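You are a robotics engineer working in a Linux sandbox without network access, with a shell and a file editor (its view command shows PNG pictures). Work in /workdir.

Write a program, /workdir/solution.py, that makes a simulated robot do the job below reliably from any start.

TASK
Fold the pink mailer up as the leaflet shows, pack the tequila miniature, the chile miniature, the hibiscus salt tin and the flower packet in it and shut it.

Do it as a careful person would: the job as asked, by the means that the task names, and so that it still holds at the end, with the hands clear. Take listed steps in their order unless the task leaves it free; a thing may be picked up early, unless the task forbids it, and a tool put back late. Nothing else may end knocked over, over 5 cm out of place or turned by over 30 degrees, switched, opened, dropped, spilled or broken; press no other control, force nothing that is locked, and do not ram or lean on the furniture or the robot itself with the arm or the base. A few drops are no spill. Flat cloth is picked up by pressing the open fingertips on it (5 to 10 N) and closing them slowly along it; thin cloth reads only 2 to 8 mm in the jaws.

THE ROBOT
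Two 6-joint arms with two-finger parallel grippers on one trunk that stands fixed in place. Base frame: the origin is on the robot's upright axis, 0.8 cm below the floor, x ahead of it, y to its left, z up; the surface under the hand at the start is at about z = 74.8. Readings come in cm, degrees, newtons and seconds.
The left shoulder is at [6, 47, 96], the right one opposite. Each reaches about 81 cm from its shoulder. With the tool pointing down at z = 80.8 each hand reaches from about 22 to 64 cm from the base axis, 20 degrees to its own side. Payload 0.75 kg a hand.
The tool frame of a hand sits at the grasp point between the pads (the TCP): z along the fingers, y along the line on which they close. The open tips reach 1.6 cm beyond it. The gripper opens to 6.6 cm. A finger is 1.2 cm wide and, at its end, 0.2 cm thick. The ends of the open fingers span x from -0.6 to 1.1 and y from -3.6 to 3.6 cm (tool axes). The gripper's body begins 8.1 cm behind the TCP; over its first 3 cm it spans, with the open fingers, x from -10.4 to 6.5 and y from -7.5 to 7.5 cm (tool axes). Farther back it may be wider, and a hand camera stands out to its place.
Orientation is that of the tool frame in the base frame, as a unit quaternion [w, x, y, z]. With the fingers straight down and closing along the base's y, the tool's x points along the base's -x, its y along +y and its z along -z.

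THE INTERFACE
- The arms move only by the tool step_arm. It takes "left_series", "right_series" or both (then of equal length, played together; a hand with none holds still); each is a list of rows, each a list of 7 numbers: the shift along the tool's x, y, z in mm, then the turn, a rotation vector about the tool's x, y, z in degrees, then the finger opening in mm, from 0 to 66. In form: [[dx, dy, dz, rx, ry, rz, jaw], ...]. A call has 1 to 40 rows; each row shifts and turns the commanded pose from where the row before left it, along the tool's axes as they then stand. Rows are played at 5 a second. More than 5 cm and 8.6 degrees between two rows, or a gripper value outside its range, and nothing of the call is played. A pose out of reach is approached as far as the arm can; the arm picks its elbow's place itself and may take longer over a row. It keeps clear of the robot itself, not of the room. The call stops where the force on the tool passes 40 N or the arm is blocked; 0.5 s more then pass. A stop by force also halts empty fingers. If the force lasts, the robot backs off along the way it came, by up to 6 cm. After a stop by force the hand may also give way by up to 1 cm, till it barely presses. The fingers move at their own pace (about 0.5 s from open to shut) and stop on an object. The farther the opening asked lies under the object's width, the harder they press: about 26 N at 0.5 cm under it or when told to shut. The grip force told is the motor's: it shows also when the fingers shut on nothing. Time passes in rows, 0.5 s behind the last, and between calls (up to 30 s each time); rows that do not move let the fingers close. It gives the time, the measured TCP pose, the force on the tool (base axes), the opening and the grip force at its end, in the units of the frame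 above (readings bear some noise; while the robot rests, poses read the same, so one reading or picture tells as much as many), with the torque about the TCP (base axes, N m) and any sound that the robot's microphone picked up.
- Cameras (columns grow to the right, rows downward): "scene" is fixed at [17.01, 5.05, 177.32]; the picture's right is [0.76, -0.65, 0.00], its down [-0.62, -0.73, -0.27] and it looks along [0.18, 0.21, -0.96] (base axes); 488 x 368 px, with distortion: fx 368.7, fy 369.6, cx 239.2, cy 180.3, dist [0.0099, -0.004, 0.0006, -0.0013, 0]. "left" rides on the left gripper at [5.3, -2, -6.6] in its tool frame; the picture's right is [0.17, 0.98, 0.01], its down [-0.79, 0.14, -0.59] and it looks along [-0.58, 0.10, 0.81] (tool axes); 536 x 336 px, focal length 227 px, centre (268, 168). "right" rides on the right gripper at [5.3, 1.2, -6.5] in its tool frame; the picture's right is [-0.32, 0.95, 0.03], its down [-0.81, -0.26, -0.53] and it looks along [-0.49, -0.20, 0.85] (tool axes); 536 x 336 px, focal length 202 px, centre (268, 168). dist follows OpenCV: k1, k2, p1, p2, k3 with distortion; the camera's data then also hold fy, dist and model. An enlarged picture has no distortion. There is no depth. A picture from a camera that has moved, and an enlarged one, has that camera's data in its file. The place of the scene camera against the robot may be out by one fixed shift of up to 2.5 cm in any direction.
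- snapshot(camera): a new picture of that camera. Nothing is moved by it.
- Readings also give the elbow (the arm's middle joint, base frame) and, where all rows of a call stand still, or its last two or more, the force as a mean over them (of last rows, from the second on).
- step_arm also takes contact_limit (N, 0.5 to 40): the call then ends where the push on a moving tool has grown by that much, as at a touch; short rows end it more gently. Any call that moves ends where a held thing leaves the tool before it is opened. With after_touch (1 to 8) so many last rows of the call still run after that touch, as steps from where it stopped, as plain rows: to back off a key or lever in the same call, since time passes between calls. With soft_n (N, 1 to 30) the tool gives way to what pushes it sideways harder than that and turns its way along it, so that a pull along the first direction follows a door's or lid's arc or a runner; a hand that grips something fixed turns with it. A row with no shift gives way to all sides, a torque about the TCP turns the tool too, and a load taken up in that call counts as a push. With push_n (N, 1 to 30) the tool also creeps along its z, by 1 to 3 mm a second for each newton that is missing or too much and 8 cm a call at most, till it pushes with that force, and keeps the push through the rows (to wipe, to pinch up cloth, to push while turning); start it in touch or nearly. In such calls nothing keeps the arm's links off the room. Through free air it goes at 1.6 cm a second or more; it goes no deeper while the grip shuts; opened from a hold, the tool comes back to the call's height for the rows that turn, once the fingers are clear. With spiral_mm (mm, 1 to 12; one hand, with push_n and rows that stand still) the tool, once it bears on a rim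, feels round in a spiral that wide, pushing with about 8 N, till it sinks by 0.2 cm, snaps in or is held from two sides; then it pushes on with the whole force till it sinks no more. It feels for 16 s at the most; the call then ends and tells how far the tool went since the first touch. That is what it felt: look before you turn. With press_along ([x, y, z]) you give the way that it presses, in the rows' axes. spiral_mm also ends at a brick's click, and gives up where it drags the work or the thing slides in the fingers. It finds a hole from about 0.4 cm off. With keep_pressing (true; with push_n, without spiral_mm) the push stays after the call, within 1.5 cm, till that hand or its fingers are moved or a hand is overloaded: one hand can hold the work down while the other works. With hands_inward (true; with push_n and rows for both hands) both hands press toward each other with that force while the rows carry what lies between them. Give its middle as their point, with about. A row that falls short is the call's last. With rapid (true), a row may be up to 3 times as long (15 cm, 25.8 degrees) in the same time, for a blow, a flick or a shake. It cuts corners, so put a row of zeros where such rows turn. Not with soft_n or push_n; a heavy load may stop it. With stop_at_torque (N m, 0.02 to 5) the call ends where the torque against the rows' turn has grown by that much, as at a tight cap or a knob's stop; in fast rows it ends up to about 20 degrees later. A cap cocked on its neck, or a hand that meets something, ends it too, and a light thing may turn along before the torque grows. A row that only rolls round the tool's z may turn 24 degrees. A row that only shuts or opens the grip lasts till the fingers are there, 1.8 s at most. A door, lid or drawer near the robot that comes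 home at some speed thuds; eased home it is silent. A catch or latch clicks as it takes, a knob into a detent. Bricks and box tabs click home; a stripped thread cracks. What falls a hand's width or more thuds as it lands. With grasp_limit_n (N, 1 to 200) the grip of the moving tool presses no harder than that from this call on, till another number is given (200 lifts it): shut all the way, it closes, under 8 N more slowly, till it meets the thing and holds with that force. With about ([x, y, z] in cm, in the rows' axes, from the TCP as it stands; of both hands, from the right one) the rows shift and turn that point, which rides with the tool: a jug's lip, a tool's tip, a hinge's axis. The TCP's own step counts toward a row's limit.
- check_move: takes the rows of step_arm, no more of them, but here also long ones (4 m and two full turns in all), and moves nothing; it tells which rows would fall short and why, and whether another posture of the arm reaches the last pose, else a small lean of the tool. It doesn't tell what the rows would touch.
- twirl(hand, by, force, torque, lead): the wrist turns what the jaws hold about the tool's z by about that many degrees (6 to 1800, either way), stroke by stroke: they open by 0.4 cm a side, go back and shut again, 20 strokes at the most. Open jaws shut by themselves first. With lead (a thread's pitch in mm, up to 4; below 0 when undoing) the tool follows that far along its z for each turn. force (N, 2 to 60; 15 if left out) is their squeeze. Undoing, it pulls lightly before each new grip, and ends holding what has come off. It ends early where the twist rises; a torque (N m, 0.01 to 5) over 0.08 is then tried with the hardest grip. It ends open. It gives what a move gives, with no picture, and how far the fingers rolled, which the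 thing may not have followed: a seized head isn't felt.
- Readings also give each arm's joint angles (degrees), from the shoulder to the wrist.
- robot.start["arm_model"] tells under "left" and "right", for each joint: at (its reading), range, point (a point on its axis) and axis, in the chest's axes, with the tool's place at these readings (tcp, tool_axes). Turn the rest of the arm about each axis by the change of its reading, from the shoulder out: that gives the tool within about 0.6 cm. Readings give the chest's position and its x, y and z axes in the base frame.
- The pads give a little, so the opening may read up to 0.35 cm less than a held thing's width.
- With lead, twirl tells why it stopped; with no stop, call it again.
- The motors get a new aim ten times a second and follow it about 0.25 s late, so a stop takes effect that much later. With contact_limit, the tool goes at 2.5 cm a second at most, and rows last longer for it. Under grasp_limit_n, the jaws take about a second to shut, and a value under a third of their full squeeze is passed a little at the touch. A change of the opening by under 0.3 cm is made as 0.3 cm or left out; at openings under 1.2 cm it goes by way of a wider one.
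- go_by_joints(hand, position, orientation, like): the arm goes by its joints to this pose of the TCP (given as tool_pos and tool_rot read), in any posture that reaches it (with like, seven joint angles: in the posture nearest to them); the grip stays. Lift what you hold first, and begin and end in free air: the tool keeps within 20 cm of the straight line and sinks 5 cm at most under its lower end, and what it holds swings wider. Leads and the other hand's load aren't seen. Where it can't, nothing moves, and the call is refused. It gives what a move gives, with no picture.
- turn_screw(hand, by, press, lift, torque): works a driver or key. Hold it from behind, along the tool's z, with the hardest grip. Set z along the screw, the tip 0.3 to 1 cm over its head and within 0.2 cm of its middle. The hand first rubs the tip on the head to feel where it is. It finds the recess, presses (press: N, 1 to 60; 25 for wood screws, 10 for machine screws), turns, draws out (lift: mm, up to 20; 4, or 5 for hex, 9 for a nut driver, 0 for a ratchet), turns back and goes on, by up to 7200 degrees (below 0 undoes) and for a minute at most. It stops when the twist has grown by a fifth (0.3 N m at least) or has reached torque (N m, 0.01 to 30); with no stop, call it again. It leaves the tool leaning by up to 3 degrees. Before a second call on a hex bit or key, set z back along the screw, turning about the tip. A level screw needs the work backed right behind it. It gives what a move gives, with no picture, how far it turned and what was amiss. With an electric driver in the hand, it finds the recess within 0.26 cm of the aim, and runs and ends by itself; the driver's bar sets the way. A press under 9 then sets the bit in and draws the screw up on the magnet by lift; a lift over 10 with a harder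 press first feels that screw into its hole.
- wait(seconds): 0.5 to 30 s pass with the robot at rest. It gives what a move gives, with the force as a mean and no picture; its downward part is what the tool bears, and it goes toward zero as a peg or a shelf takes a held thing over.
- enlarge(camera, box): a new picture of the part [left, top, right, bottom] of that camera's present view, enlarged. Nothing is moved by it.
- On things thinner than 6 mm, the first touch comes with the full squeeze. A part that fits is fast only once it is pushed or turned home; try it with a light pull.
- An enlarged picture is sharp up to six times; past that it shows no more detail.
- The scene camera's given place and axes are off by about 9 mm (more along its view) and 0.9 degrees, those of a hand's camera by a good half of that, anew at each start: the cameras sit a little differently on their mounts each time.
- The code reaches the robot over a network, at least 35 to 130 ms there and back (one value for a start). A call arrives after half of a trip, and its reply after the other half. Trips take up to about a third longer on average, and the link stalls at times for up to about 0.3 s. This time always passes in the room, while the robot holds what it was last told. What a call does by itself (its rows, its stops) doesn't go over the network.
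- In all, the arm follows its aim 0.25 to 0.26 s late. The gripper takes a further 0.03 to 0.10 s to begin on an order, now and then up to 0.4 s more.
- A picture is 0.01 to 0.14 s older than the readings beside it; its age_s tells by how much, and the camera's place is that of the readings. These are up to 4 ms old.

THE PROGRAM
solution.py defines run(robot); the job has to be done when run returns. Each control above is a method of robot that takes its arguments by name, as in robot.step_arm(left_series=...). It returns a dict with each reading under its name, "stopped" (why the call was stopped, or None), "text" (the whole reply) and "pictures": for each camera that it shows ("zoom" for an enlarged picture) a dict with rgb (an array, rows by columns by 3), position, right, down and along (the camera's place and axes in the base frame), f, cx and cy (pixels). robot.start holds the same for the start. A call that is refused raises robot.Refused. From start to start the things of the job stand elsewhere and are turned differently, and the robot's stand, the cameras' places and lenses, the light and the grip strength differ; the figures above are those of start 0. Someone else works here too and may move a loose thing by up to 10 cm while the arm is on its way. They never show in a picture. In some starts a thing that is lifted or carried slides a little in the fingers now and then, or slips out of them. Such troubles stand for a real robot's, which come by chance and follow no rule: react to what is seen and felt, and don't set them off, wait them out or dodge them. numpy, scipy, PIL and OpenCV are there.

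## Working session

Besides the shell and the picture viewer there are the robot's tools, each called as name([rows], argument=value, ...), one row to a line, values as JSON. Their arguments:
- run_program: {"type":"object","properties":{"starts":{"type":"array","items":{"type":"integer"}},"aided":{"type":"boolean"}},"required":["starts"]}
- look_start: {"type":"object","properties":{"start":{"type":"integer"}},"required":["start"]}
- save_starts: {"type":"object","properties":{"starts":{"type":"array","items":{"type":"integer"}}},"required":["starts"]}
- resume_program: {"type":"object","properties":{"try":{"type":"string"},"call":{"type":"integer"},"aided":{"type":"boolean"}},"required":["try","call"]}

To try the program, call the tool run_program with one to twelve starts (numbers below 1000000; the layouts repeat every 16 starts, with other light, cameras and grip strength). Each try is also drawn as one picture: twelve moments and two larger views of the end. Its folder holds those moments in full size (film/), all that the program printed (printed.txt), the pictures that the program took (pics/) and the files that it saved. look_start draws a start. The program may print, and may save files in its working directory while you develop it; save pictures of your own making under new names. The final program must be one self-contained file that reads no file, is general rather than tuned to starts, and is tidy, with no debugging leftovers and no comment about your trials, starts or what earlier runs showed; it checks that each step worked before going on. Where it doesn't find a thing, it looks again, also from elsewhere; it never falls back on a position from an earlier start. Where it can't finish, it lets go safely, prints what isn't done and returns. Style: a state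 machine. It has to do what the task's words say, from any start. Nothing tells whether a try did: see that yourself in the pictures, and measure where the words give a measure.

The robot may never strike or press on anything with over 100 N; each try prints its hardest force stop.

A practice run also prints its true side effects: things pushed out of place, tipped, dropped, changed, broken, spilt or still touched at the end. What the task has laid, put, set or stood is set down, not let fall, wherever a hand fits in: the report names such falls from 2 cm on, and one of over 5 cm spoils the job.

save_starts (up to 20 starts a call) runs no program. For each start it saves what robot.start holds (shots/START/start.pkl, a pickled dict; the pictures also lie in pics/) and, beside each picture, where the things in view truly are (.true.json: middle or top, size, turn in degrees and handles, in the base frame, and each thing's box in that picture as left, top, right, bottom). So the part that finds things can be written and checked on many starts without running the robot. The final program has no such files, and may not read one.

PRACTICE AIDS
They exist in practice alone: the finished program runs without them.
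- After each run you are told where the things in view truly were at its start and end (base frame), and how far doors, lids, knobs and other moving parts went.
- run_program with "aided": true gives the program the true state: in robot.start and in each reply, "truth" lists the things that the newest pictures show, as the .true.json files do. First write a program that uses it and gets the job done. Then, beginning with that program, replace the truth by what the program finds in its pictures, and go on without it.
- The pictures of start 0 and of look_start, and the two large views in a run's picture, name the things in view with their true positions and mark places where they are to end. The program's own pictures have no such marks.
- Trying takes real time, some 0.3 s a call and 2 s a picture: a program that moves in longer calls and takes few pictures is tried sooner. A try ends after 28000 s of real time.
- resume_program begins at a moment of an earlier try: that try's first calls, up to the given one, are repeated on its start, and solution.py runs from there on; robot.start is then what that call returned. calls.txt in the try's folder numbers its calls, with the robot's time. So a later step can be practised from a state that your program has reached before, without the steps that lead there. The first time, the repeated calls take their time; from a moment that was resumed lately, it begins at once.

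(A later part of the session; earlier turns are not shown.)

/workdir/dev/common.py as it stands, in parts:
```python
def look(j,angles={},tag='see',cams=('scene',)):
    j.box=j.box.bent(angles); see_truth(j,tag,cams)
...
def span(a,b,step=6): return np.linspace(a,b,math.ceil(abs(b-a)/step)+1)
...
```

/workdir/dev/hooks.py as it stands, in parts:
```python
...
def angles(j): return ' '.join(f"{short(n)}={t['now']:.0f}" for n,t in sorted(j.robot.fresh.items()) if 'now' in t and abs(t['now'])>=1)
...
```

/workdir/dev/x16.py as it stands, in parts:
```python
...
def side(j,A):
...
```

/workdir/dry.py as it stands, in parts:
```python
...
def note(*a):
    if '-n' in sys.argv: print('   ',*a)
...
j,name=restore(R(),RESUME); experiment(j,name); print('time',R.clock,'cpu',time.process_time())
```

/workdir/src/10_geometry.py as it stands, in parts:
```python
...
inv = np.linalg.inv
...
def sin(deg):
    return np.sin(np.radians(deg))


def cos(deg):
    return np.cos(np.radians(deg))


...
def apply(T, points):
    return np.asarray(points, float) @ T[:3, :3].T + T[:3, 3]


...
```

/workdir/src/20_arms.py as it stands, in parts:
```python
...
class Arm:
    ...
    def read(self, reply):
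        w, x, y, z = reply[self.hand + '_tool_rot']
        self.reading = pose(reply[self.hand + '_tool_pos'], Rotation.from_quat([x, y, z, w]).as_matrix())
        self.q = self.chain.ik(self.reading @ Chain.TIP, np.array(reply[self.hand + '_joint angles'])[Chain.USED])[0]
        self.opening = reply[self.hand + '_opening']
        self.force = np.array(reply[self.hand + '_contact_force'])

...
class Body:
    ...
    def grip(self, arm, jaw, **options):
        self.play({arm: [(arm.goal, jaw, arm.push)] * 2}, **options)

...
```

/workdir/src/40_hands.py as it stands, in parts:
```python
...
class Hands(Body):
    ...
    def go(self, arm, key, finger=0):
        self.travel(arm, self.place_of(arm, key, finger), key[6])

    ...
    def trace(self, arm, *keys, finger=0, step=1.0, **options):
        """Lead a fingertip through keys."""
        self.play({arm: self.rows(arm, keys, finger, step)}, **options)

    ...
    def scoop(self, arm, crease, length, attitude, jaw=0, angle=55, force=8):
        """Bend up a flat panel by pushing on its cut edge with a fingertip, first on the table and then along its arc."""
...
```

```bash
cd /workdir && cat src/40_hands.py src/50_job.py dev/hooks.py dev/common.py
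```

```text
# ---------------------------------------------------------------- moving about the mailer

def pointing(azimuth, elevation, roll):
    """A tool that points along azimuth and down by elevation; with no roll its jaws are level."""
    return rot(Z * azimuth) @ rot(Y * (elevation - 90)) @ DOWN @ rot(Z * roll)


class Hands(Body):
    """Moves in the mailer's frame.

    A key is (x, y, z, azimuth, elevation, roll, opening) and maybe a force to push with.
    It is written for the right hand and mirrored for the left."""

    def other(self, arm):
        return self.left if arm is self.right else self.right

    def gaps(self, arm, q, jaw):
        """The room between each ball of the arm and each kind of obstacle."""
        centres, radii = arm.balls(q, jaw)
        other = self.other(arm)
        theirs, their_radii = other.balls(other.goal, other.jaw)
        gaps = {'hand': (norm(centres[:, None] - theirs, axis=2) - their_radii).min(1),
                'mailer': self.box.distances(centres).min(0), 'table': centres[:, 2] - self.table}
        for name, (low, high) in self.blocks.items():
            gaps[name] = norm(np.maximum(0, np.maximum(low - centres, centres - high)), axis=1)
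        return {name: gap - radii for name, gap in gaps.items()}

    def clearance(self, arm, q, jaw):
        return min(gap.min() for gap in self.gaps(arm, q, jaw).values())

    def route(self, arm, q, jaw):
        """Rows to the joint angles q that keep clear of everything known."""
        ends = (arm.goal, q)
        spare = [min(2.5, self.clearance(arm, end, jaw)) - 0.3 for end in ends]

        def length(way):
            return abs(np.diff(way, axis=0) * [1.2, 1.2, 1, 0.5, 0.5, 0.4]).max(1)

        def lack(way):
            marks = np.r_[0, np.cumsum(length(way) + 1e-6)]
            worst = 0
            for s in np.arange(1, marks[-1], 2.0):
                at = vec(*(np.interp(s, marks, joint) for joint in np.transpose(way)))
                wanted = min(2.5, spare[0] + 0.1 * s, spare[1] + 0.1 * (marks[-1] - s))
                worst = max(worst, wanted - self.clearance(arm, at, jaw), 0.03 * (min(12, abs(q[4]), abs(arm.goal[4])) - abs(at[4])))
                if worst > best[0]:
                    break
            return worst

        def exits(end):
            T = arm.chain.fk(end)
            home = unit((arm.shoulder - T[:3, 3]) * [1, 1, 0])
            tries = [arm.chain.ik(shifted(T, by), end) for by in (5 * Z, -6 * T[:3, 2], 12 * Z, -14 * T[:3, 2], 8 * Z + 10 * home, 22 * Z + 5 * home)]
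            return [[]] + [[at] for at, miss in tries if miss < 1]

        middles = [[], [REST[arm.hand]], [np.r_[REST[arm.hand][:5], (arm.goal[5] + q[5]) / 2]],
                   [np.r_[REST[arm.hand][:5], arm.goal[5]], np.r_[REST[arm.hand][:5], q[5]]]]
        outs, ins = exits(arm.goal), exits(q)
        best = (np.inf, None)
        for way in sorted(([arm.goal] + a + m + b + [q] for a in outs for m in middles for b in ins), key=lambda way: length(way).sum()):
            best = min(best, (lack(way), way), key=lambda pair: pair[0])
            if best[0] == 0:
                break
        if best[0] > 2:
            raise Trouble('the %s hand finds no clear way' % arm.hand)
        rows = []
        for at in best[1][1:]:
            rows = arm.swing(at, jaw, rows)
        return rows

    def travel(self, arm, T, jaw=None):
        q = arm.solve(T)
        if q is None:
            raise Trouble('the %s hand cannot reach %s' % (arm.hand, np.round(T[:3, 3], 1)))
        self.play({arm: self.route(arm, q, arm.jaw if jaw is None else jaw)})

    def park(self, arm):
        self.play({arm: self.route(arm, np.r_[REST[arm.hand][:5], arm.goal[5]], arm.jaw)})

    def place_of(self, arm, key, finger=0):
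        """The tip pose of a key; finger -1 or 1 puts the tip of that finger (by the tool's y) on its point."""
        x, y, z, azimuth, elevation, roll, jaw = key[:7]
        R = pointing(90 + arm.side * (azimuth - 90), elevation, arm.side * roll)
        return self.box.place @ pose((arm.side * x, y, z), R) @ pose(-Y * arm.side * finger * (jaw / 2 + 0.2))

    def tip_of(self, arm, finger=0):
        """Where a fingertip is, in the axes of the keys."""
        return apply(inv(self.box.place) @ arm.tip, Y * arm.side * finger * (arm.opening / 2 + 0.2)) * [arm.side, 1, 1]

    def go(self, arm, key, finger=0):
        self.travel(arm, self.place_of(arm, key, finger), key[6])

    def rows(self, arm, keys, finger=0, step=1.0):
        keys = np.array([(*key, 0, 0, 0)[:10] for key in keys], float)
        axes = self.box.place[:3, :3] * [arm.side, 1, 1]
        rows = arm.line([self.place_of(arm, keys[0], finger)], keys[0, 6], step, push=axes @ keys[0, 7:])
        for a, b in zip(keys, keys[1:]):
            count = max(1, math.ceil(max(norm(b[:3] - a[:3]) / step, abs(b[3:6] - a[3:6]).max() / 6, abs(b[6] - a[6]) / 0.7)))
            for key in np.linspace(a, b, count + 1)[1:]:
                rows = arm.line([self.place_of(arm, key, finger)], key[6], 3 * step, 8, rows, axes @ key[7:])
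        return rows

    def trace(self, arm, *keys, finger=0, step=1.0, **options):
        """Lead a fingertip through keys."""
        self.play({arm: self.rows(arm, keys, finger, step)}, **options)

    def hold(self, arm, x, y, attitude, force=17, jaw=6.0):
        """Press the flat card onto the table with both fingertips."""
        self.go(arm, (x, y, 2, *attitude, jaw))
        self.trace(arm, (x, y, 0.5, *attitude, jaw))
        self.settle(arm)
        self.trace(arm, *[(x, y, 0.1, *attitude, jaw, 0, 0, -f) for f in (2, 4, 4, 4, force / 2, force)], step=0.2)

    def let_go(self, arm, up=2.0):
        self.move(arm, arm.aim, arm.aim, shifted(arm.aim, up * Z))

    def scoop(self, arm, crease, length, attitude, jaw=0, angle=55, force=8):
        """Bend up a flat panel by pushing on its cut edge with a fingertip, first on the table and then along its arc."""
        azimuth, finger = attitude[0], -np.sign(attitude[2]) * (jaw > 0)
        way = vec(cos(azimuth), sin(azimuth), 0)
        edge = vec(*crease, 0) - length * way

        def key(inward, z, push=0, press=0):
            return (*(edge + inward * way + z * Z), *attitude, jaw, *(push * way - press * Z))

        def tip():
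            p = self.tip_of(arm, finger) - edge
            return vec(p @ way, p[2])

        self.go(arm, key(-0.6, 2), finger)
        self.trace(arm, key(-0.55, 0.4), finger=finger)
        self.settle(arm)
        for depth in (-0.3, -0.45, -0.6):
            self.trace(arm, key(-0.5, depth), finger=finger, step=0.2)
            note('  land', tip())
            if tip()[1] < -0.1:
                break
        for ease in (0, 0.1, 0.2, 0.3):
            self.trace(arm, key(0, depth + ease, 5 + 8 * ease, 2), finger=finger)
            note('  edge', tip())
            if tip()[0] > -0.15:
                break
        self.trace(arm, key(0, depth, 5, 7), finger=finger)
        note('  seat', tip())
        rise = [key(length * (1 - cos(a)), length * sin(a) - CARD, force * cos(a), force * sin(a)) for a in np.linspace(0, angle, 10)[1:]]
        self.trace(arm, key(0, depth, force, 4), *rise, finger=finger, step=0.7)
        note('  up', tip(), norm(tip() - [length, 0]) - length)
        self.trace(arm, rise[-1][:7], key(0, length * sin(angle) - 1), key(-1.5, 3), finger=finger)


def behind(crease, azimuth, length, radius, angle, face=0, lift=0.3):
    """Where a fingertip is that pushes a panel, creased on the table, toward azimuth.

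    Up to the slope of the finger's face the panel's edge rests on that face; from there on the tip touches."""
    way, steep = vec(cos(azimuth), sin(azimuth), 0), max(angle, face)

    def out(a):
        return sin(a) * Z - cos(a) * way

    return vec(*crease, -CARD / 2) + length * out(angle) - (length - radius) * out(steep) + lift * out(steep - 90)


# ---------------------------------------------------------------- the job

class Job(Hands):
    """The state machine: each state does one step, checks it and names the next."""

    def survey(self):
        """Find the blank and use it to calibrate both arms and all three cameras."""
        self.rest()
        scene = self.picture('scene')
        camera = camera_pose(scene)
        seen, agree, _ = fit_blank(scene, inv(camera) @ search_blank(scene, camera, 74.6))
        rough = camera @ seen
        blank = flat_pose(*rough[:2, 3], 74.6, heading(rough[:3, 0]))
        note('scene', agree, untwist(blank))
        views = []
        for arm in self.arms:
            lags = []
            for q in viewpoints(arm, self.robot.start['pictures'][arm.hand], blank, 9):
                before = arm.goal
                self.play({arm: arm.swing(q) + [(q, arm.jaw, FREE)]})
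                lags.append((np.sign(q - before) * (abs(q - before) > 2), arm.goal - arm.offset + arm.bias + arm.lead * arm.play - arm.q))
                picture = self.picture(arm.hand)
                camera = arm.camera(picture)
                fits = [fit_blank(picture, inv(camera) @ guess) for guess in (blank, search_blank(picture, camera, blank[2, 3], blank))]
                T, agree, info = max(fits, key=lambda fit: fit[1])
                note(arm.hand, q, [f[1] for f in fits])
                if agree >= 60:
                    views.append((arm, arm.q, picture, T, info))
            for j in range(6):
                rows = np.array([(abs(way[j]), way[j], abs(way[j]) * lag[j]) for way, lag in lags] + [(1, 0, arm.bias[j]), (0, 2, 2 * arm.play[j])])
                arm.bias[j], play = np.linalg.lstsq(rows[:, :2], rows[:, 2], rcond=None)[0]
                arm.play[j] = max(0.1, play)
            self.rest(arm)
            blank, worst = calibrate(self.arms, views, blank)
            note('cal', untwist(blank), worst)
        for arm in self.arms:
            note(arm.hand, 'off', arm.offset, 'mount', arm.mount_error, 'bias', arm.bias, 'play', arm.play)
        self.scene_fix = blank @ inv(rough)
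        self.box, self.table = Mailer(blank), blank[2, 3] - CARD
        self.blocks = {'trunk': (vec(-20, -58, 77), vec(17.5, 58, 83.5))}
        return 'next'

# ---- development only
import pickle, os, time, traceback, glob
np.set_printoptions(precision=2,suppress=True,linewidth=220)
_OUT=None; LOG=[]; DRY=False
def note(*a):
    global _OUT
    if _OUT is None: _OUT=open('out.txt','w')
    print(*[round(x,2) if isinstance(x,float) else x for x in a],file=_OUT,flush=True)
class Spy:
    def __init__(s,robot): s.r=robot; s.start=robot.start; s.Refused=robot.Refused; s.n=0; s.truth={}; s.fresh={}; s.clock=0; s.tag=''; s.job=None; s.eat(robot.start)
    def eat(s,r):
        s.clock=r.get('clock',s.clock); s.fresh={t['name'].replace('pink mailer ',''):t for t in r.get('truth') or []}; s.truth.update(s.fresh)
    def __getattr__(s,name):
        def call(**k):
            s.n+=1; r=getattr(s.r,name)(**k); s.eat(r)
            for l in r['text'].split('\n'):
                if not l.startswith(('left','right','clock','chest','stops so')) and name not in('snapshot','enlarge') : note('   >>',s.n,l)
            for c,p in (r.get('pictures') or {}).items():
                j=s.job; cam=k.get('camera',c)
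                LOG.append(dict(tag=f'{s.tag} #{s.n}',cam=cam,pic=p,truth=dict(s.fresh),box=(j.box.place,dict(j.box.angles)) if hasattr(j,'box') else None,fix=getattr(j,'scene_fix',None),
                   arms={a.hand:dict(q=a.q+a.offset,tip=a.tip,opening=a.opening,camera=a.camera(p) if a.hand==cam else None) for a in j.arms}))
            return r
        return call
def short(n): return ''.join(w[0] for w in n.split()).upper() if n!='lid' else 'LID'
def angles(j): return ' '.join(f"{short(n)}={t['now']:.0f}" for n,t in sorted(j.robot.fresh.items()) if 'now' in t and abs(t['now'])>=1)
def state(j,tag=''):
    B=inv(j.box.place); t=j.robot.fresh.get('pink mailer')
    note(f'[{j.robot.n} {j.robot.clock:.0f}s] {tag}:',*[f"{a.hand[0]} {apply(B,a.tip[:3,3]).round(1)} e{(B[:3,:3]@(a.tip[:3,3]-a.aim[:3,3])).round(1)}" for a in j.arms if abs(a.goal-REST[a.hand]).max()>8],'|',angles(j),'|',*((t['centre'],t['yaw'],t['tilt']) if t else ()))
def peek(j,tag,cams=('scene',),at=(0,3,4),half=25):
    old=j.robot.tag; j.robot.tag=tag; fresh={}
    for c in cams:
        if c=='scene':
            sc=j.robot.start['pictures']['scene']; C=inv(j.scene_fix@camera_pose(sc)); p=apply(C@j.box.place,at); u=pixels(sc,p); w=half*sc['f']/p[2]
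            j.robot.enlarge(camera='scene',box=[int(v) for v in np.clip([u[0]-w,u[1]-w*.75,u[0]+w,u[1]+w*.75],0,[488,368,488,368])])
        else: j.robot.snapshot(camera=c)
        fresh.update(j.robot.fresh)
    j.robot.fresh=fresh; state(j,tag); j.robot.tag=old
def keep(j,name):
    d=dict(j.__dict__); r=d.pop('robot'); arms=[dict(a.__dict__,chain=None) for a in d.pop('arms')]; d.pop('left'); d.pop('right'); d['box']=(j.box.place,j.box.angles)
    pickle.dump((d,arms,r.start,name),open(f'ck_{r.n}.pkl','wb')); note(f'=== {name} at call {r.n}, {r.clock:.0f}s, cpu {time.process_time():.0f}')
def restore(robot,path):
    d,arms,start,name=pickle.load(open(path,'rb')); now=robot.start; robot.start=start; robot.n=int(path.split('_')[-1][:-4])
    j=Job(robot); j.blocks={'trunk': (vec(-20, -58, 77), vec(17.5, 58, 83.5))}; j.__dict__.update(d); j.box=Mailer(*j.box) if isinstance(j.box,tuple) else Mailer(j.box)
    for a,s in zip(j.arms,arms): s.pop('chain'); a.__dict__.update(s)
    return j,name
def run(robot):
    robot=Spy(robot)
    try:
        j,name=restore(robot,RESUME) if RESUME else (Job(robot),'survey')
        robot.job=j; experiment(j,name)
    except Exception: note(traceback.format_exc())
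    finally:
        for e in LOG: e['pic']=dict(e['pic'])
        pickle.dump(LOG,open('log.pkl','wb')); pickle.dump(MOT,open('mot.pkl','wb'))
PIV={'front wall':(0,-5.9),'back wall':(0,5.9),'left outer wall':(-9.87,0),'right outer wall':(9.87,0)}
FLAT={'left wall top':(-15.93,0),'right wall top':(15.93,0),'left inner wall':(-16.62,0),'right inner wall':(16.62,0)}
def true_box(T):
    m=T['pink mailer']; P=[((0,0),m['centre'])]+[(p,T[n]['pivot']) for n,p in PIV.items() if n in T]
    P+=[(p,T[n]['pivot']) for n,p in FLAT.items() if n in T and T[n]['pivot'][2]<m['centre'][2]+.6]
    ax=[(n,heading(T[n]['axis'])) for n in T if 'axis' in T[n] and (n in PIV or n in FLAT or n in('lid','tuck flap'))]
    def f(x):
        B=flat_pose(x[0],x[1],0,x[2])
        return np.r_[np.concatenate([(apply(B,(*a,0))-b)[:2] for a,b in P])/.03,(x[2]-m['yaw'])/.3,[wrap(x[2]-h,90)/.3 for n,h in ax[:1]]]
    x=least_squares(f,[*m['centre'][:2],m['yaw']]).x
    return flat_pose(x[0],x[1],0,x[2])
def see_truth(j,tag='see',cams=('scene',)):
    peek(j,tag,cams); T=true_box(j.robot.fresh)
    if not hasattr(j,'bridge'): j.bridge=j.box.place@inv(T)
    j.box=j.box.moved(j.bridge@T).bent({n:t['now'] for n,t in j.robot.fresh.items() if 'now' in t})
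def closeup(j,arm,finger,tag,half=26):
    if DRY: return
    p=j.robot.start['pictures'][arm.hand]; u=pixels(p,apply(inv(arm.mount@twist(arm.mount_error)),Y*arm.side*finger*(arm.opening/2+.2)))
    j.robot.tag=tag; j.robot.enlarge(camera=arm.hand,box=[int(v) for v in (u[0]-half*1.4,u[1]-half,u[0]+half*1.4,u[1]+half)])

MOT=[]
_take=Body.take
def take(self,reply):
    q0=[a.q for a in self.arms]; _take(self,reply)
    MOT.append([dict(n=self.robot.n,q0=p,q=a.q,cmd=a.chain.ik(a.told@Chain.TIP,a.q)[0],goal=a.goal-a.offset,lead=a.lead,bias=a.bias,play=a.play,push=a.push,force=a.force,torque=reply[a.hand+'_torque']) for a,p in zip(self.arms,q0)])
Body.take=take
def look(j,angles={},tag='see',cams=('scene',)):
    j.box=j.box.bent(angles); see_truth(j,tag,cams)
Job.look=look
def span(a,b,step=6): return np.linspace(a,b,math.ceil(abs(b-a)/step)+1)
def shift_item(j,arm,name,to):
    if DRY: return
    j.robot.snapshot(camera='scene'); t=j.robot.truth[name]; p=apply(j.bridge,(*t['centre'][:2],0)); yaw=t['yaw']+heading(j.bridge[:3,0])
    if t['size'][0]<t['size'][1]: yaw+=90
    def G(x,y,z,yaw): return pose((x,y,j.table+z),pointing(yaw,90,0))
    yaw=wrap(yaw-30,180)+30; yaw2=yaw+wrap(to[2]-yaw,180)
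    j.travel(arm,G(*p[:2],3.5,yaw),6.6); j.move(arm,G(*p[:2],.35,yaw)); j.grip(arm,0,grasp_limit_n=7); note(name,arm.opening)
    if arm.opening<1: j.grip(arm,6.6,grasp_limit_n=200); j.move(arm,shifted(arm.aim,4*Z)); return
    j.move(arm,G(*p[:2],1.3,yaw),G(*to[:2],1.3,yaw2),G(*to[:2],.35,yaw2)); j.grip(arm,6.6,grasp_limit_n=200); j.move(arm,G(*to[:2],4,yaw2))
def slot_grip(j,a,y,roll):
    K=lambda x,z,F=0,jaw=0:(x,y,z,0,90,roll,jaw,0,0,-F)
    j.go(a,K(9.2,2))
    for x in (9.2,9.1,9.3,9.15,9.25,9,9.4):
        j.trace(a,K(x,.9),K(x,.4),step=.4); j.settle(a); j.trace(a,K(x,.2),K(x,-.15,2),K(x,-.15,5),step=.3); p=j.tip_of(a)
        j.grip(a,1.3); note('tap',p,a.opening,j.tip_of(a)); closeup(j,a,0,'tap')
        if a.opening<.7: return
        j.let_go(a,1); j.look()
    raise Trouble('no slot')
def carry(j,a,to):
    B=j.box.place; turn=wrap(to[2]-heading(B[:3,0])); G=inv(B)@shifted(a.tip,.25*Z)
    j.move(a,*[flat_pose(*(B[:2,3]+(vec(*to[:2])-B[:2,3])*t),B[2,3],heading(B[:3,0])+turn*t)@G for t in np.linspace(0,1,9)],step=1.2,turn=4)
    j.box=j.box.moved(flat_pose(*to[:2],B[2,3],to[2])); j.look(tag='carried')
def experiment(j,name):
    name=globals().get('FIRST') or name
    while 's_'+name in globals():
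        name=globals()['s_'+name](j); keep(j,name)
```

```bash
cd /workdir && cat dev/x15.py dev/x16.py mk.sh dry.py out.sh sheet.py
```

```text
def s_front(j):
    L,R=j.arms
    j.hold(R,2,-1,(85,55,0)); j.look()
    for el,jaw,F in ((85,3,11),(85,3,11),(80,0,11),(88,3,12),(85,3,13)):
        j.scoop(L,(-1,11.98),17.22,(270,el,90),jaw,35,F); j.look({'lid':8},'scooped')
        if j.box.angles['lid']>4: break
    j.let_go(R); j.go(R,(3,-14,4,90,80,90,3)); j.hold(L,-1,-.5,(285,48,0)); j.look()
    for el,jaw,F in ((80,3,12),(80,0,12),(85,3,12),(85,3,13)):
        j.scoop(R,(3,-5.9),6.18,(90,el,90),jaw,55,F); j.look({'front wall':23},'scooped')
        if j.box.angles['front wall']>14: break
    def F(a,f=0,press=0): return (*behind((0,-5.9),90,6.18,4.8,a,69,.6),90,np.interp(a,(70,135),(50,32)),0,6,0,f*sin(a),f*cos(a)-press)
    a=j.box.angles['front wall']; k=vec(*F(max(a,19)))
    j.go(R,k+[0,-1.2,1,0,0,0,0,0,0,0]); j.trace(R,k+[0,-1.2,0,0,0,0,0,0,0,0],*[F(t,min(4,(t-a)/6)) for t in span(max(a,19),135,10)],F(136,6,9)); j.look({'front wall':135},'135')
    j.let_go(L); j.look()
    return 'lid'
def s_lid(j):
    L,R=j.arms
    def K(a,r=None):
        r=r or np.interp(a,(0,8,20),(22.2,21.8,21))
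        return (0,5.9+r*cos(a),.1+r*sin(a),265,np.interp(a,(0,12,90,180),(50,25,25,55)),90,0)
    j.go(L,(0,30.8,3,265,55,90,0)); j.trace(L,K(0,24.2),K(0))
    j.trace(L,*[K(t) for t in span(0,115,4)],step=2); j.look({'back wall':90,'lid':30},'arc1')
    j.trace(L,*[K(t) for t in span(115,40,8)],step=2); j.look({'back wall':45,'lid':14},'back')
    def K(a,F=0,r=8.6): return (0,5.9+r*cos(a),r*sin(a),265,np.interp(a,(50,90,160),(20,25,55)),90,0,0,-F*sin(a),F*cos(a))
    j.go(L,K(38)); j.trace(L,*[K(t,min(2.5,(t-38)/20)) for t in span(38,120)]); j.look({'back wall':114,'lid':20},'120')
    j.trace(L,*[K(t,3) for t in span(120,138)],K(139,5),step=.6); j.look({'back wall':135,'lid':12},'139')
    j.robot.wait(seconds=20); j.look(tag='waited',cams=('scene','right'))
    j.trace(L,*[K(t) for t in span(139,70)]); j.look({'back wall':82,'lid':12})
    def F(a): return (*behind((0,-5.9),90,6.18,4.8,a,69,.6),90,np.interp(a,(70,135),(50,32)),0,6)
    j.trace(R,*[F(t) for t in span(135,60,12)]); j.look({'front wall':82})
    j.park(L); j.park(R); j.look(tag='parked',cams=('scene','right'))
    return 'turn'
def clamp(j,a,x,y,z,att,press=0,jaw=3):
    T=j.place_of(a,(x,y,z,*att,0)); j.travel(a,shifted(T,-5*T[:3,2]),jaw); j.move(a,T); j.settle(a); j.grip(a,0); note('clamp',a.opening)
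    if press: j.move(a,T,push=-press*Z)
def unclamp(j,a,jaw=3):
    j.move(a,a.aim); j.grip(a,jaw); j.move(a,shifted(a.aim,-5*a.aim[:3,2]))
def carry(j,a,to):
    B=j.box.place; turn=wrap(to[2]-heading(B[:3,0])); G=inv(B)@a.aim
    j.move(a,*[flat_pose(*(B[:2,3]+(vec(*to[:2])-B[:2,3])*t),B[2,3]+.2*(0<t<1),heading(B[:3,0])+turn*t)@G for t in np.linspace(0,1,9)],step=1.2,turn=5)
    j.box=j.box.moved(flat_pose(*to[:2],B[2,3],to[2])); j.look(tag='carried')
def s_turn(j):
    L,R=j.arms
    j.robot.wait(seconds=15); j.look(tag='idle'); clamp(j,L,3,-6.3,3,(90,84,-90)); j.look(tag='clamped'); carry(j,L,(35,8.5,-50)); carry(j,L,(35,8.5,-90)); unclamp(j,L); j.look()
    clamp(j,L,4,-5.9,2.5,(180,70,180),8); j.look({'front wall':90},'anchored',('scene','left'))
    return 'ears'
def ears(j,A):
    h=A.hand+' '
    for s,name,lean in ((-1,'front ear',0),(1,'back ear',.45)):
        def K(a):
            r,off=4,np.interp(a,(0,60),(.7,.3))
            return (9.5+r*cos(a)+off*sin(a),s*(5.9+lean-r*sin(a)+off*cos(a)),3,180+(s>0)*np.interp(a,(0,130),(25,0)),35 if s>0 else 50,0,0)
        k=vec(*K(-18)); j.go(A,k+[3,0,1,0,0,0,0]); j.trace(A,*[K(a) for a in span(-18,125,12)],(13,s*2.5,3,180,35,0,0)); j.look({h+name:65},name)
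    K=lambda x,F=0:(x,.2,3,180,33,0,6.4,-F,0,0)
    j.trace(A,K(13),K(7.3,3)); j.look({h+'front ear':135,h+'back ear':135},'both',('scene',j.other(A).hand)); j.robot.wait(seconds=15); j.trace(A,K(7.3),K(14)); j.look({h+'front ear':80,h+'back ear':80},'ears',('scene',A.hand))
def s_ears(j):
    ears(j,j.right); return 'side'
def side(j,A):
    h=A.hand+' '; C=('scene',A.hand)
    def bent(a,b): return {h+'outer wall':a,h+'wall top':b/2,h+'inner wall':b/2}
    for el,jaw,F in ((80,0,9),(80,3,10),(85,3,10),(85,3,11)):
        j.scoop(A,(15.5,-1),7.2,(180,el,-90),jaw,65,F); j.look(bent(0,20),'scooped')
        e=apply(inv(j.box.place)@j.box.frames[h+'inner wall'],(A.side*22.7,0,0))*[A.side,1,1]; note('edge at',e)
        if e[2]>1.7: break
    def K(x,z,el,jaw=0,roll=0): return (x,-1,z,180,el,roll,jaw)
    def U(a,r=11.6): return K(9.87+r*cos(a),.1+r*sin(a),np.interp(a,(0,20,70,110),(55,45,50,70)))
    def V(a,r=4.7):
        x=9.4+r*cos(a)+.5*sin(a); return K(x,6.1+r*sin(a)-.3*cos(a),np.interp(a,(140,160),(80,90)),np.interp(a,(160,180),(0,10.6-x)),np.interp(a,(140,160),(-50,-90)))
    j.go(A,K(24.5,2,55),-1); j.look(tag='pre',cams=('scene',A.hand)); j.trace(A,K(24,.1,55),U(0),finger=-1); j.look(tag='0',cams=('scene',A.hand))
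    for a0,a1 in ((0,8),(8,16),(16,24),(24,35),(35,50)): j.trace(A,*[U(a,np.interp(a,(0,24),(11.6,10.6))) for a in span(a0,a1)],finger=-1); j.look(tag=str(a1),cams=('scene',A.hand))
    assert j.box.angles[h+'outer wall']>5
    j.trace(A,*[U(a,10.6) for a in span(50,100)],finger=-1); j.look(bent(80,45),'100',C)
    j.trace(A,U(100,10.6),*[V(a) for a in span(140,180,10)],finger=-1); j.look(bent(90,90),'180',C)
    j.trace(A,*[V(a) for a in span(180,235,8)],finger=-1); j.look(bent(90,145),'235',C)
    j.trace(A,V(235),V(250),finger=-1); j.look(bent(90,160),'250',C)
    j.trace(A,V(250),K(9.05,1.3,90,.5,-90),finger=-1); j.look(bent(90,180),'pinched',C); note(A.opening)
    j.trace(A,K(9.5,1.3,90,3,-90),K(9.5,8,90,3,-90)); j.look(tag='done',cams=C)
def s_side(j):
    side(j,j.right); return 'swap'
#!/bin/bash
# mk.sh experiment.py [run call]
cd /workdir; { cat src/*.py dev/hooks.py dev/common.py dev/$1; if [ -n "$2" ]; then echo "RESUME='$(ls -d /workdir/runs/$2*)/ck_$3.pkl'"; else echo "RESUME=None"; fi; } > solution.py; python3 -m py_compile solution.py
#!/usr/bin/env python3
# dry run of solution.py from its checkpoint, no physics: prints clearances per call
import sys,types
src=open('/workdir/solution.py').read(); exec(src)
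QUIET='-q' in sys.argv
def note(*a):
    if '-n' in sys.argv: print('   ',*a)
def peek(*a,**k): pass
see_truth=state=peek
def keep(j,name): print('==',name)
DRY=True
class R:
    start={}; n=0; clock=0; fresh={}; truth={}; tag=''
    def wait(s,**k): pass
    def snapshot(s,**k): pass
def part(i): return 'tip' if i<24 and i%6<2 else 'fing' if i<24 else 'rail' if i<34 else 'brkt' if i<37 else 'motor' if i<39 else 'cam' if i<41 else 'arm'
def play(self,plan,**o):
    f=sys._getframe(1); who=f.f_code.co_name
    while f.f_code.co_name in('trace','move','travel','go','grip','park'): f=f.f_back
    for arm,rows in plan.items():
        G=[self.gaps(arm,q,jw) for q,jw,_ in rows]; Q=np.array([r[0] for r in rows]); msg=[]
        for k in G[0]:
            g=np.array([x[k] for x in G])
            if k in('mailer','table') and who not in('travel','park'): g[:,[i for i in range(24) if i%6<(2 if k=='table' else 4)]]=9
            r,i=np.unravel_index(g.argmin(),g.shape)
            if g[r,i]<(1.0 if k!='table' else .3): msg.append(f'{k}:{part(i)} {g[r,i]:.1f}@{r}')
        if abs(Q[:,4]).min()<14: msg.append(f'q5 {abs(Q[:,4]).min():.0f}')
        if Q[:,2].min()<35: msg.append(f'elbow {Q[:,2].min():.0f}')
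        R.clock+=.6+.2*len(rows)
        if msg or not QUIET: print(f'{f.f_code.co_name}:{f.f_lineno} {who} {arm.hand[0]} n={len(rows)}',Q[-1].round().astype(int),*msg)
        arm.goal,arm.jaw,arm.push=rows[-1]; arm.q=arm.goal-arm.offset; arm.opening=arm.jaw
Body.play=play
j,name=restore(R(),RESUME); experiment(j,name); print('time',R.clock,'cpu',time.process_time())
#!/bin/bash
cd /workdir; d=$(ls -d runs/* | tail -1); echo $d $(date +%H:%M); tail -n ${1:-200} $d/out.txt | cut -c1-260
#!/usr/bin/env python3
# usage: sheet.py RUNDIR|last[-n] indices(a:b,c) cols width
import sys,glob,pickle,cv2,numpy as np
def rundir(a):
    if a.startswith('last'): return sorted(glob.glob('/workdir/runs/*'))[-1+int(a[4:] or 0)]
    return glob.glob(f'/workdir/runs/{int(a):03d}_*')[0]
if __name__=='__main__':
    d=rundir(sys.argv[1]); L=pickle.load(open(d+'/log.pkl','rb'))
    idx=[]
    for s in sys.argv[2].split(','):
        if ':' in s: idx+=list(range(len(L)))[slice(*[int(x) if x else None for x in s.split(':')])]
        elif s.lstrip('-').isdigit(): idx.append(int(s)%len(L))
        else: idx+=[i for i,e in enumerate(L) if s in e['tag']+' '+e['cam']]
    cols=int(sys.argv[3]); w=int(sys.argv[4]); h=int(w*.72)
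    ims=[]
    for i in idx:
        im=L[i]['pic']['rgb'][...,::-1]; im=(255*(im/255.)**.75).astype(np.uint8)
        k=min(w/im.shape[1],h/im.shape[0]); im=cv2.resize(im,None,fx=k,fy=k,interpolation=cv2.INTER_AREA if k<1 else cv2.INTER_CUBIC)
        o=np.zeros((h,w,3),np.uint8); o[:im.shape[0],:im.shape[1]]=im[:h,:w]
        cv2.putText(o,f"{i} {L[i]['cam'][0]} {L[i]['tag']}",(3,13),0,.45,(0,255,255),1); ims.append(o)
    while len(ims)%cols: ims.append(ims[0]*0)
    cv2.imwrite(sys.argv[5] if len(sys.argv)>5 else '/workdir/v/a.png',np.vstack([np.hstack(ims[r:r+cols]) for r in range(0,len(ims),cols)]))
    print(d,len(L))
```

```bash
cd /workdir && ./out.sh 60; ./sheet.py 46 -12: 4 400
```

```text
runs/046_start9 03:38
[148 295s] idle: l [-8.5 33.2 30.6] e[-0.2 -0.   0.1] r [ -3.6 -33.8  33.4] e[-0.1 -0.3  0.1] | BW=82 FW=84 LID=-3 TF=-1 | [34.9, 9.4, 74.4] -12.0 0
clamp 0.2
[155 306s] clamped: l [-3.  -6.2  2.8] e[-0.   0.1 -0.2] r [ -3.6 -33.8  33.5] e[-0.1 -0.3  0.2] | BW=82 FW=84 LID=-3 | [34.9, 9.4, 74.4] -12.0 0
[157 308s] carried: l [-3.  -6.   2.8] e[-0.   0.4 -0.2] r [ 17.9 -28.3  33.5] e[ 0.1 -0.3  0.2] | BW=81 FW=83 LID=-3 | [34.6, 9.1, 74.4] -49.0 0
[159 312s] carried: l [-3.1 -6.5  3. ] e[-0.1  0.1 -0. ] r [ 31.9 -10.2  33.5] e[ 0.3 -0.1  0.2] | BW=81 FW=83 LID=-3 | [34.1, 9.0, 74.5] -90.0 1
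[163 316s] see: l [-3.3 -6.9  7.8] e[-0.4 -0.1 -0.1] r [32.  -9.9 33.5] e[ 0.3 -0.1  0.2] | BW=80 FW=83 LID=-3 | [34.1, 9.0, 74.4] -90.0 0
clamp 0.2
[172 328s] anchored: l [-4.1 -5.9  2.6] e[-0.1  0.   0.1] r [32.  -9.9 33.5] e[ 0.3 -0.1  0.2] | BW=79 FW=89 LID=-3 | [34.1, 9.0, 74.4] -90.0 0
=== ears at call 172, 328s, cpu 1
[175 337s] front ear: l [-4.1 -5.9  2.6] e[-0.   0.1  0.1] r [12.7 -2.6  3.2] e[-0.3 -0.1  0.2] | BW=79 FW=90 RFE=61 | [34.2, 9.0, 74.4] -90.0 0
[178 346s] back ear: l [-4.1 -5.9  2.6] e[-0.   0.1  0.1] r [12.6  2.2  3. ] e[-0.4 -0.3  0. ] | FW=90 RBE=60 RFE=61 | [34.2, 9.0, 74.4] -90.0 0
[181 348s] both: l [-4.1 -5.9  2.6] e[-0.   0.1  0.1] r [ 7.  -0.4  3.2] e[-0.3 -0.6  0.2] | BW=75 FW=90 RBE=129 RFE=145 | [34.2, 9.0, 74.4] -90.0 0
[185 366s] ears: l [-4.1 -5.9  2.6] e[-0.   0.1  0.1] r [13.7 -0.   3. ] e[-0.3 -0.2  0. ] | FW=90 RBE=77 RFE=87 | [34.2, 9.0, 74.4] -90.0 0
=== side at call 185, 366s, cpu 1
  land [-0.29 -0.17]
  edge [ 0.04 -0.2 ]
  seat [ 0.05 -0.21]
  up [4.46 5.83] -0.76
[196 383s] scooped: l [-4.2 -5.9  2.6] e[-0.1  0.1  0.1] r [23.9 -1.2  3.2] e[-0.3 -0.2  0.2] | BW=74 FW=90 RFE=87 | [34.1, 9.0, 74.4] -90.0 0
edge at [22.7   0.    0.06]
  land [-0.44 -0.22]
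  edge [-0.05 -0.23]
  seat [-0.06 -0.24]
  up [4.04 5.7 ] -0.68
[206 396s] scooped: l [-4.1 -5.9  2.6] e[-0.1  0.1  0.1] r [22.3 -1.   3.4] e[-0.2 -0.   0.1] | BW=74 FW=90 RBE=77 RFE=87 RIW=22 RWT=3 | [34.2, 9.0, 74.4] -89.0 0
edge at [22.08  0.    2.57]
[209 400s] pre: l [-4.1 -5.9  2.6] e[-0.1  0.1  0.1] r [24.2 -1.5  2.3] e[-0.3 -0.3  0.3] | BW=74 FW=90 RFE=87 RIW=22 RWT=3 | [34.2, 9.0, 74.4] -89.0 0
[212 402s] 0: l [-4.2 -5.9  2.6] e[-0.1  0.1  0.1] r [22.2 -1.3  0.2] e[ 0.7 -0.1  0.1] | BW=74 FW=90 RBE=77 RFE=87 RIW=22 RWT=2 | [34.2, 9.1, 74.4] -89.0 0
[215 403s] 8: l [-4.2 -5.8  2.6] e[-0.1  0.1  0.1] r [21.1 -1.   1.7] e[0.1 0.2 0.1] | BW=74 FW=90 RBE=77 RFE=87 RIW=33 RWT=8 | [34.3, 9.1, 74.4] -89.0 0
[218 404s] 16: l [-4.1 -5.9  2.6] e[-0.1  0.1  0.1] r [20.2 -1.4  3.2] e[-0.2 -0.2  0.1] | BW=74 FW=90 RBE=77 RFE=87 RIW=36 ROW=5 RWT=9 | [34.3, 9.1, 74.4] -89.0 0
[221 406s] 24: l [-4.1 -5.9  2.6] e[-0.1  0.1  0.1] r [19.5 -1.3  4.4] e[-0.  -0.1 -0. ] | BW=74 FW=90 RBE=77 RFE=87 RIW=37 ROW=10 RWT=10 | [34.3, 9.1, 74.4] -89.0 0
[224 407s] 35: l [-4.1 -5.9  2.6] e[-0.1  0.1  0.1] r [18.7 -1.3  6.1] e[ 0.1 -0.1 -0.1] | BW=74 FW=90 RBE=77 RFE=87 RIW=38 ROW=18 RWT=11 | [34.3, 9.1, 74.4] -89.0 0
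[227 409s] 50: l [-4.1 -5.9  2.6] e[-0.1  0.1  0.1] r [17.  -1.3  8.1] e[ 0.3 -0.1 -0.1] | FW=90 RBE=77 RFE=87 RIW=42 ROW=29 RWT=12 | [34.3, 9.1, 74.4] -89.0 0
[230 413s] 100: l [-4.1 -5.9  2.6] e[-0.1  0.1  0.1] r [ 8.3 -1.2 10.6] e[0.3 0.  0. ] | FW=90 RBE=85 RFE=89 RIW=41 ROW=78 RWT=12 | [34.3, 9.1, 74.4] -89.0 0
[233 420s] 180: l [-4.1 -5.9  2.6] e[-0.1  0.1  0.1] r [ 7.7 -0.9  6.4] e[-0.1  0.1  0. ] | BW=74 FW=90 RBE=88 RFE=89 RIW=84 ROW=86 RWT=15 | [34.3, 9.1, 74.4] -89.0 0
[236 422s] 235: l [-4.1 -5.9  2.6] e[-0.1  0.1  0.1] r [ 8.1 -0.9  3.2] e[-0.6  0.1  0.8] | BW=75 FW=90 RBE=90 RFE=90 RIW=119 ROW=90 RWT=15 | [34.3, 9.1, 74.4] -89.0 0
[239 423s] 250: l [-4.1 -5.9  2.6] e[-0.1  0.1  0.1] r [ 8.2 -0.9  3. ] e[-1.   0.1  1.2] | BW=75 FW=90 RBE=90 RFE=90 RIW=118 ROW=90 RWT=22 | [34.3, 9.1, 74.4] -89.0 0
[242 425s] pinched: l [-4.1 -5.9  2.6] e[-0.1  0.1  0.1] r [ 8.5 -0.9  3. ] e[-1.   0.1  1.7] | BW=76 FW=90 RBE=89 RFE=90 RIW=116 ROW=90 RWT=28 | [34.3, 9.1, 74.4] -89.0 0
3.12
   >> 243 stopped in row 7 (right hand): the held thing left the tool; the commanded pose is now the measured one
Traceback (most recent call last):
  File "solution.py", line 799, in run
    robot.job=j; experiment(j,name)
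                 ~~~~~~~~~~^^^^^^^^
  File "solution.py", line 859, in experiment
    name=globals()['s_'+name](j); keep(j,name)
  File "solution.py", line 907, in s_side
    side(j,j.right); return 'swap'
    ~~~~^^^^^^^^^^^
  File "solution.py", line 905, in side
    j.trace(A,K(9.5,1.3,90,3,-90),K(9.5,8,90,3,-90)); j.look(tag='done',cams=C)
    ~~~~~~~^^^^^^^^^^^^^^^^^^^^^^^^^^^^^^^^^^^^^^^^^
  File "solution.py", line 650, in trace
    self.play({arm: self.rows(arm, keys, finger, step)}, **options)
    ~~~~~~~~~^^^^^^^^^^^^^^^^^^^^^^^^^^^^^^^^^^^^^^^^^^^^^^^^^^^^^^
  File "solution.py", line 274, in play
    raise Trouble(reply['stopped'])
<run_path>.Trouble: stopped in row 7 (right hand): the held thing left the tool; the commanded pose is now the measured one

/workdir/runs/046_start9 39
```

View /workdir/v/a.png

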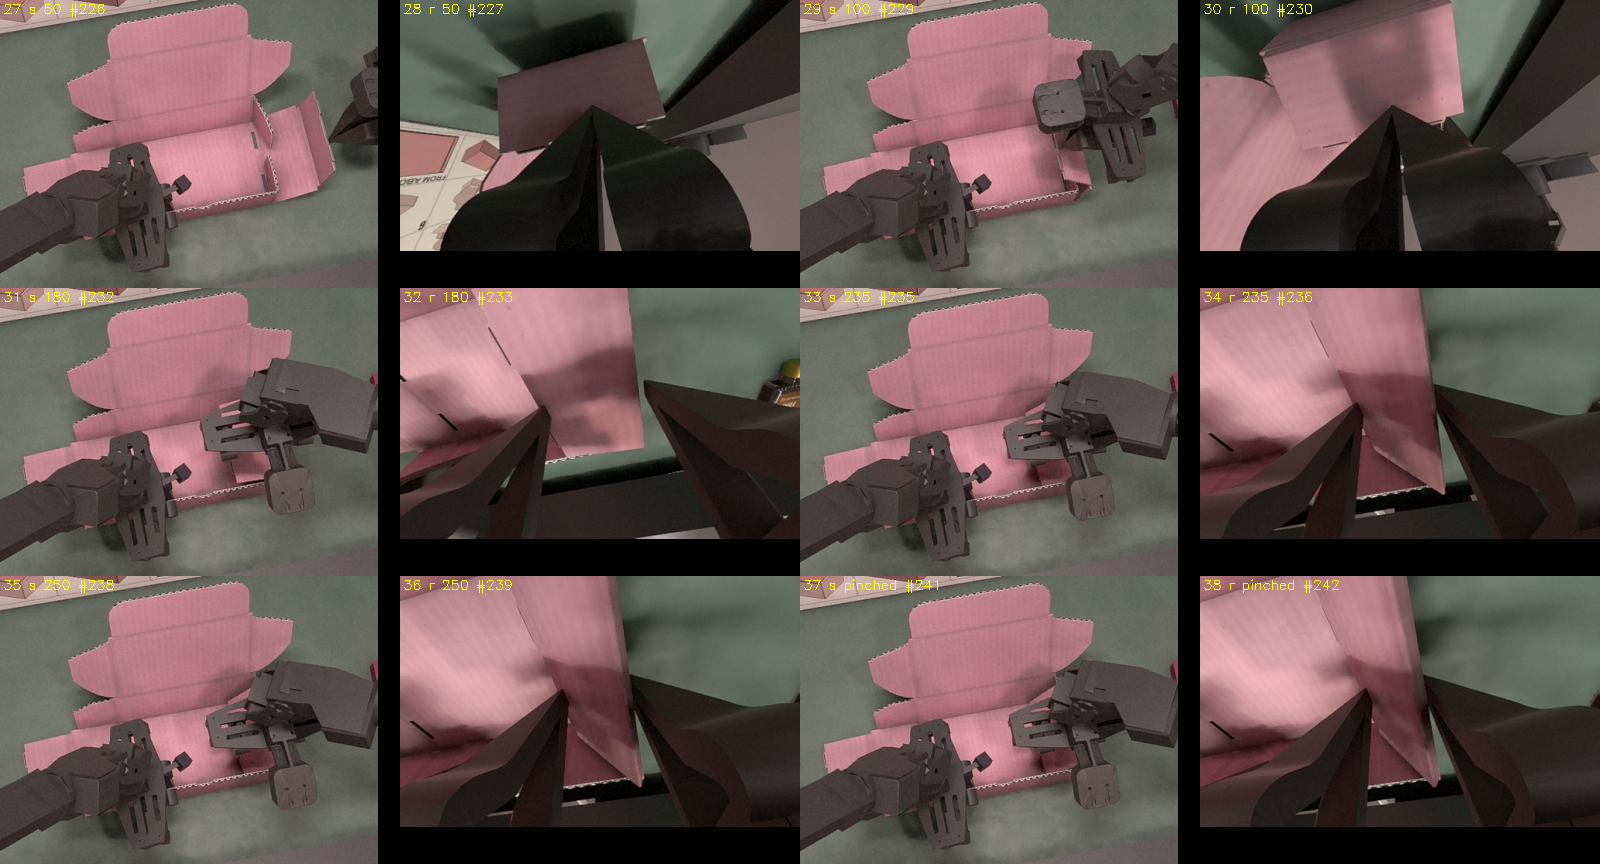

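```bash
cd /workdir && python3 - <<'E'
s=open('dev/x16.py').read()
head=s[:s.index('def side(j,A)')]
open('dev/x17.py','w').write(head+'''def side(j,A):
    h=A.hand+' '; C=('scene',A.hand)
    def bent(a,b,c): return {h+'outer wall':a,h+'wall top':b,h+'inner wall':c}
    for el,jaw,F in ((80,3,10),(80,3,11),(85,3,10),(85,0,11)):
        j.scoop(A,(10.3,-1),12.4,(180,el,-90),jaw,40,F); j.look(bent(13,0,0),'scooped',C)
        e=apply(inv(j.box.place)@j.box.frames[h+'inner wall'],(A.side*22.7,0,0))*[A.side,1,1]; note('edge at',e)
        if e[2]>1.7: break
    def K(x,z,el,jaw=0,roll=0): return (x,-.5,z,180,el,roll,jaw)
    def U(a): r=np.interp(a,(0,24),(11.6,10.6)); return K(9.87+r*cos(a),.1+r*sin(a),np.interp(a,(0,20),(55,45)))
    def V(a,r=4.5):
        x=9.2+r*cos(a)+.3*sin(a); return K(x,5.9+r*sin(a)-.2*cos(a),90,10.3-x,-90)
    j.go(A,K(24.5,2,55),-1); j.trace(A,K(24,.1,55),*[U(a) for a in span(0,52)],finger=-1); j.look(bent(50,0,0),'50',C)
    assert j.box.angles[h+'outer wall']>5
    path=[U(52),K(10,8.2,55),K(8.3,7.3,70,0,-30),K(7,6.3,85,0,-70),K(5.5,6.2,90,2,-90),V(180)]
    for i,(a,b) in enumerate(zip(path,path[1:])): j.trace(A,a,b,finger=-1); j.look(bent(90,min(90,i*45),0),'p%d'%i,C)
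    for a,b in ((180,205),(205,235),(235,250)): j.trace(A,*[V(t) for t in span(a,b,8)],finger=-1); j.look(bent(90,90,b-180),str(b),C)
    j.trace(A,V(250),K(9.05,1.5,90,.5,-90),finger=-1); j.grip(A,0); j.look(bent(90,90,90),'pinched',C); note(A.opening)
    j.grip(A,3); j.trace(A,K(9.5,1.5,90,3,-90),K(9.5,8,90,3,-90)); j.look(tag='done',cams=C)
def s_side(j):
    side(j,j.right); return 'swap'
''')
E
./mk.sh x17.py 046 185 && ./dry.py -q
```

```text
side:897 travel r n=15 [  34   27  123   74   30 -122] mailer:tip 0.5@0
side:900 trace r n=8 [ 50  30  98  45  32 -75] mailer:fing 0.9@3
side:900 trace r n=6 [ 55  36  83  16  45 -75] mailer:fing -1.0@5
side:900 trace r n=8 [  59   47   62    3   66 -102] mailer:fing 0.6@7
side:902 trace r n=5 [  59   50   65    0   64 -121] mailer:fing 0.8@4
side:902 grip r n=2 [  59   50   65    0   64 -121] mailer:fing 0.6@0
== swap
time 43.40000000000001 cpu 0.72632833
```

resume_program(try="046_start9", call=185, aided=true)

```text
start 9: the program ran to its end; ended at 428 s after 60 calls; force stops 0; side effects: kit box front is still touched; kit box right inner is still touched; picture: runs/047_start9/film.png
truly, at the start (base frame, cm): pink mailer middle [31.8, 16.8, 74.4], turned -39.0 degrees; tequila miniature middle [22.1, 50.1, 75.2], turned 34.0 degrees; pink mailer inside top [32.1, 17.1, 74.5], turned -39.0 degrees; chile miniature middle [27.6, -9.7, 75.2], turned -47.0 degrees; hibiscus salt tin middle [40.2, 48.9, 75.1], turned 177.0 degrees; flower packet middle [42.7, -13.9, 75.2], turned -4.0 degrees; pink mailer front wall middle [26.2, 9.8, 74.4], turned to 0.0 degrees (shut 90.0, open 0.0); pink mailer right front ear middle [35.7, 2.3, 74.4], turned to -0.0 degrees (shut 90.0, open 0.0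); pink mailer right outer wall middle [41.9, 8.7, 74.4], turned to -0.0 degrees (shut 90.0, open 0.0); pink mailer right wall top middle [44.5, 6.6, 74.4], turned to 0.0 degrees (shut 90.0, open 0.0); pink mailer left front ear middle [16.8, 17.5, 74.4], turned to -0.0 degrees (shut 90.0, open 0.0); pink mailer right inner wall middle [47.1, 4.5, 74.4], turned to 0.0 degrees (shut 90.0, open 0.0); pink mailer left lid wing middle [34.5, 37.5, 74.4], turned to 0.0 degrees (shut 90.0, open 0.0); pink mailer left back ear middle [27.9, 31.2, 74.4], turned to 0.0 degrees (shut 90.0, open 0.0); pink mailer left outer wall middle [21.8, 24.8, 74.4], turned to -0.0 degrees (shut 90.0, open 0.0); pink mailer back wall middle [37.4, 23.7, 74.4], turned to -0.0 degrees (shut 90.0, open 0.0)
truly, at the end (base frame, cm): pink mailer middle [34.0, 8.8, 74.4], turned -90.0 degrees; pink mailer inside top [34.4, 8.8, 74.5], turned -90.0 degrees; chile miniature middle [25.4, -17.8, 75.2], turned -89.0 degrees; hibiscus salt tin middle [40.2, 48.9, 75.1], turned 177.0 degrees; flower packet middle [39.7, -20.7, 75.2], turned -3.0 degrees; pink mailer right inner wall middle [34.0, -1.0, 81.2], turned to 65.5 degrees (shut 90.0, open 0.0); pink mailer front wall middle [28.1, 8.9, 77.4], turned to 89.4 degrees (shut 90.0, open 0.0); pink mailer right wall top middle [33.9, -3.9, 80.0], turned to 37.0 degrees (shut 90.0, open 0.0); pink mailer right front ear middle [30.6, -0.8, 77.3], turned to 87.2 degrees (shut 90.0, open 0.0); pink mailer right outer wall middle [33.9, -2.5, 77.1], turned to 60.8 degrees (shut 90.0, open 0.0); pink mailer left front ear middle [28.1, 21.0, 77.3], turned to -0.5 degrees (shut 90.0, open 0.0); pink mailer right lid wing middle [42.5, -2.2, 86.0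], turned to 0.6 degrees (shut 90.0, open 0.0); pink mailer left outer wall middle [34.1, 21.7, 74.4], turned to 0.4 degrees (shut 90.0, open 0.0); pink mailer lid middle [42.6, 8.8, 85.9], turned to -2.9 degrees (shut 90.0, open 0.0); pink mailer back wall middle [40.5, 8.8, 77.4], turned to 78.4 degrees (shut 90.0, open 0.0); pink mailer left wall top middle [34.1, 25.1, 74.4], turned to -0.0 degrees (shut 90.0, open 0.0)
truly, parts that move: pink mailer front wall turns from 90 (shut) to 0 (open) degrees: 0 at the start, 0 to 92.3 on the way, 89.4 at the end; pink mailer right front ear turns from 90 (shut) to 0 (open) degrees: -0 at the start, -0.6 to 145.4 on the way, 87.2 at the end; pink mailer right outer wall turns from 90 (shut) to 0 (open) degrees: -0 at the start, -0 to 90.5 on the way, 60.8 at the end; pink mailer right wall top turns from 90 (shut) to 0 (open) degrees: 0 at the start, 0 to 65.2 on the way, 37 at the end; pink mailer left front ear turns from 90 (shut) to 0 (open) degrees: -0 at the start, -0.6 to -0 on the way, -0.5 at the end; pink mailer right inner wall turns from 90 (shut) to 0 (open) degrees: 0 at the start, 0 to 114.1 on the way, 65.5 at the end; pink mailer left lid wing turns from 90 (shut) to 0 (open) degrees: 0 at the start, 0 to 0 on the way, -0 at the end; pink mailer left back ear turns from 90 (shut) to 0 (open) degrees: 0 at the start, -0.8 to 0 on the way, -0.7 at the end
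```

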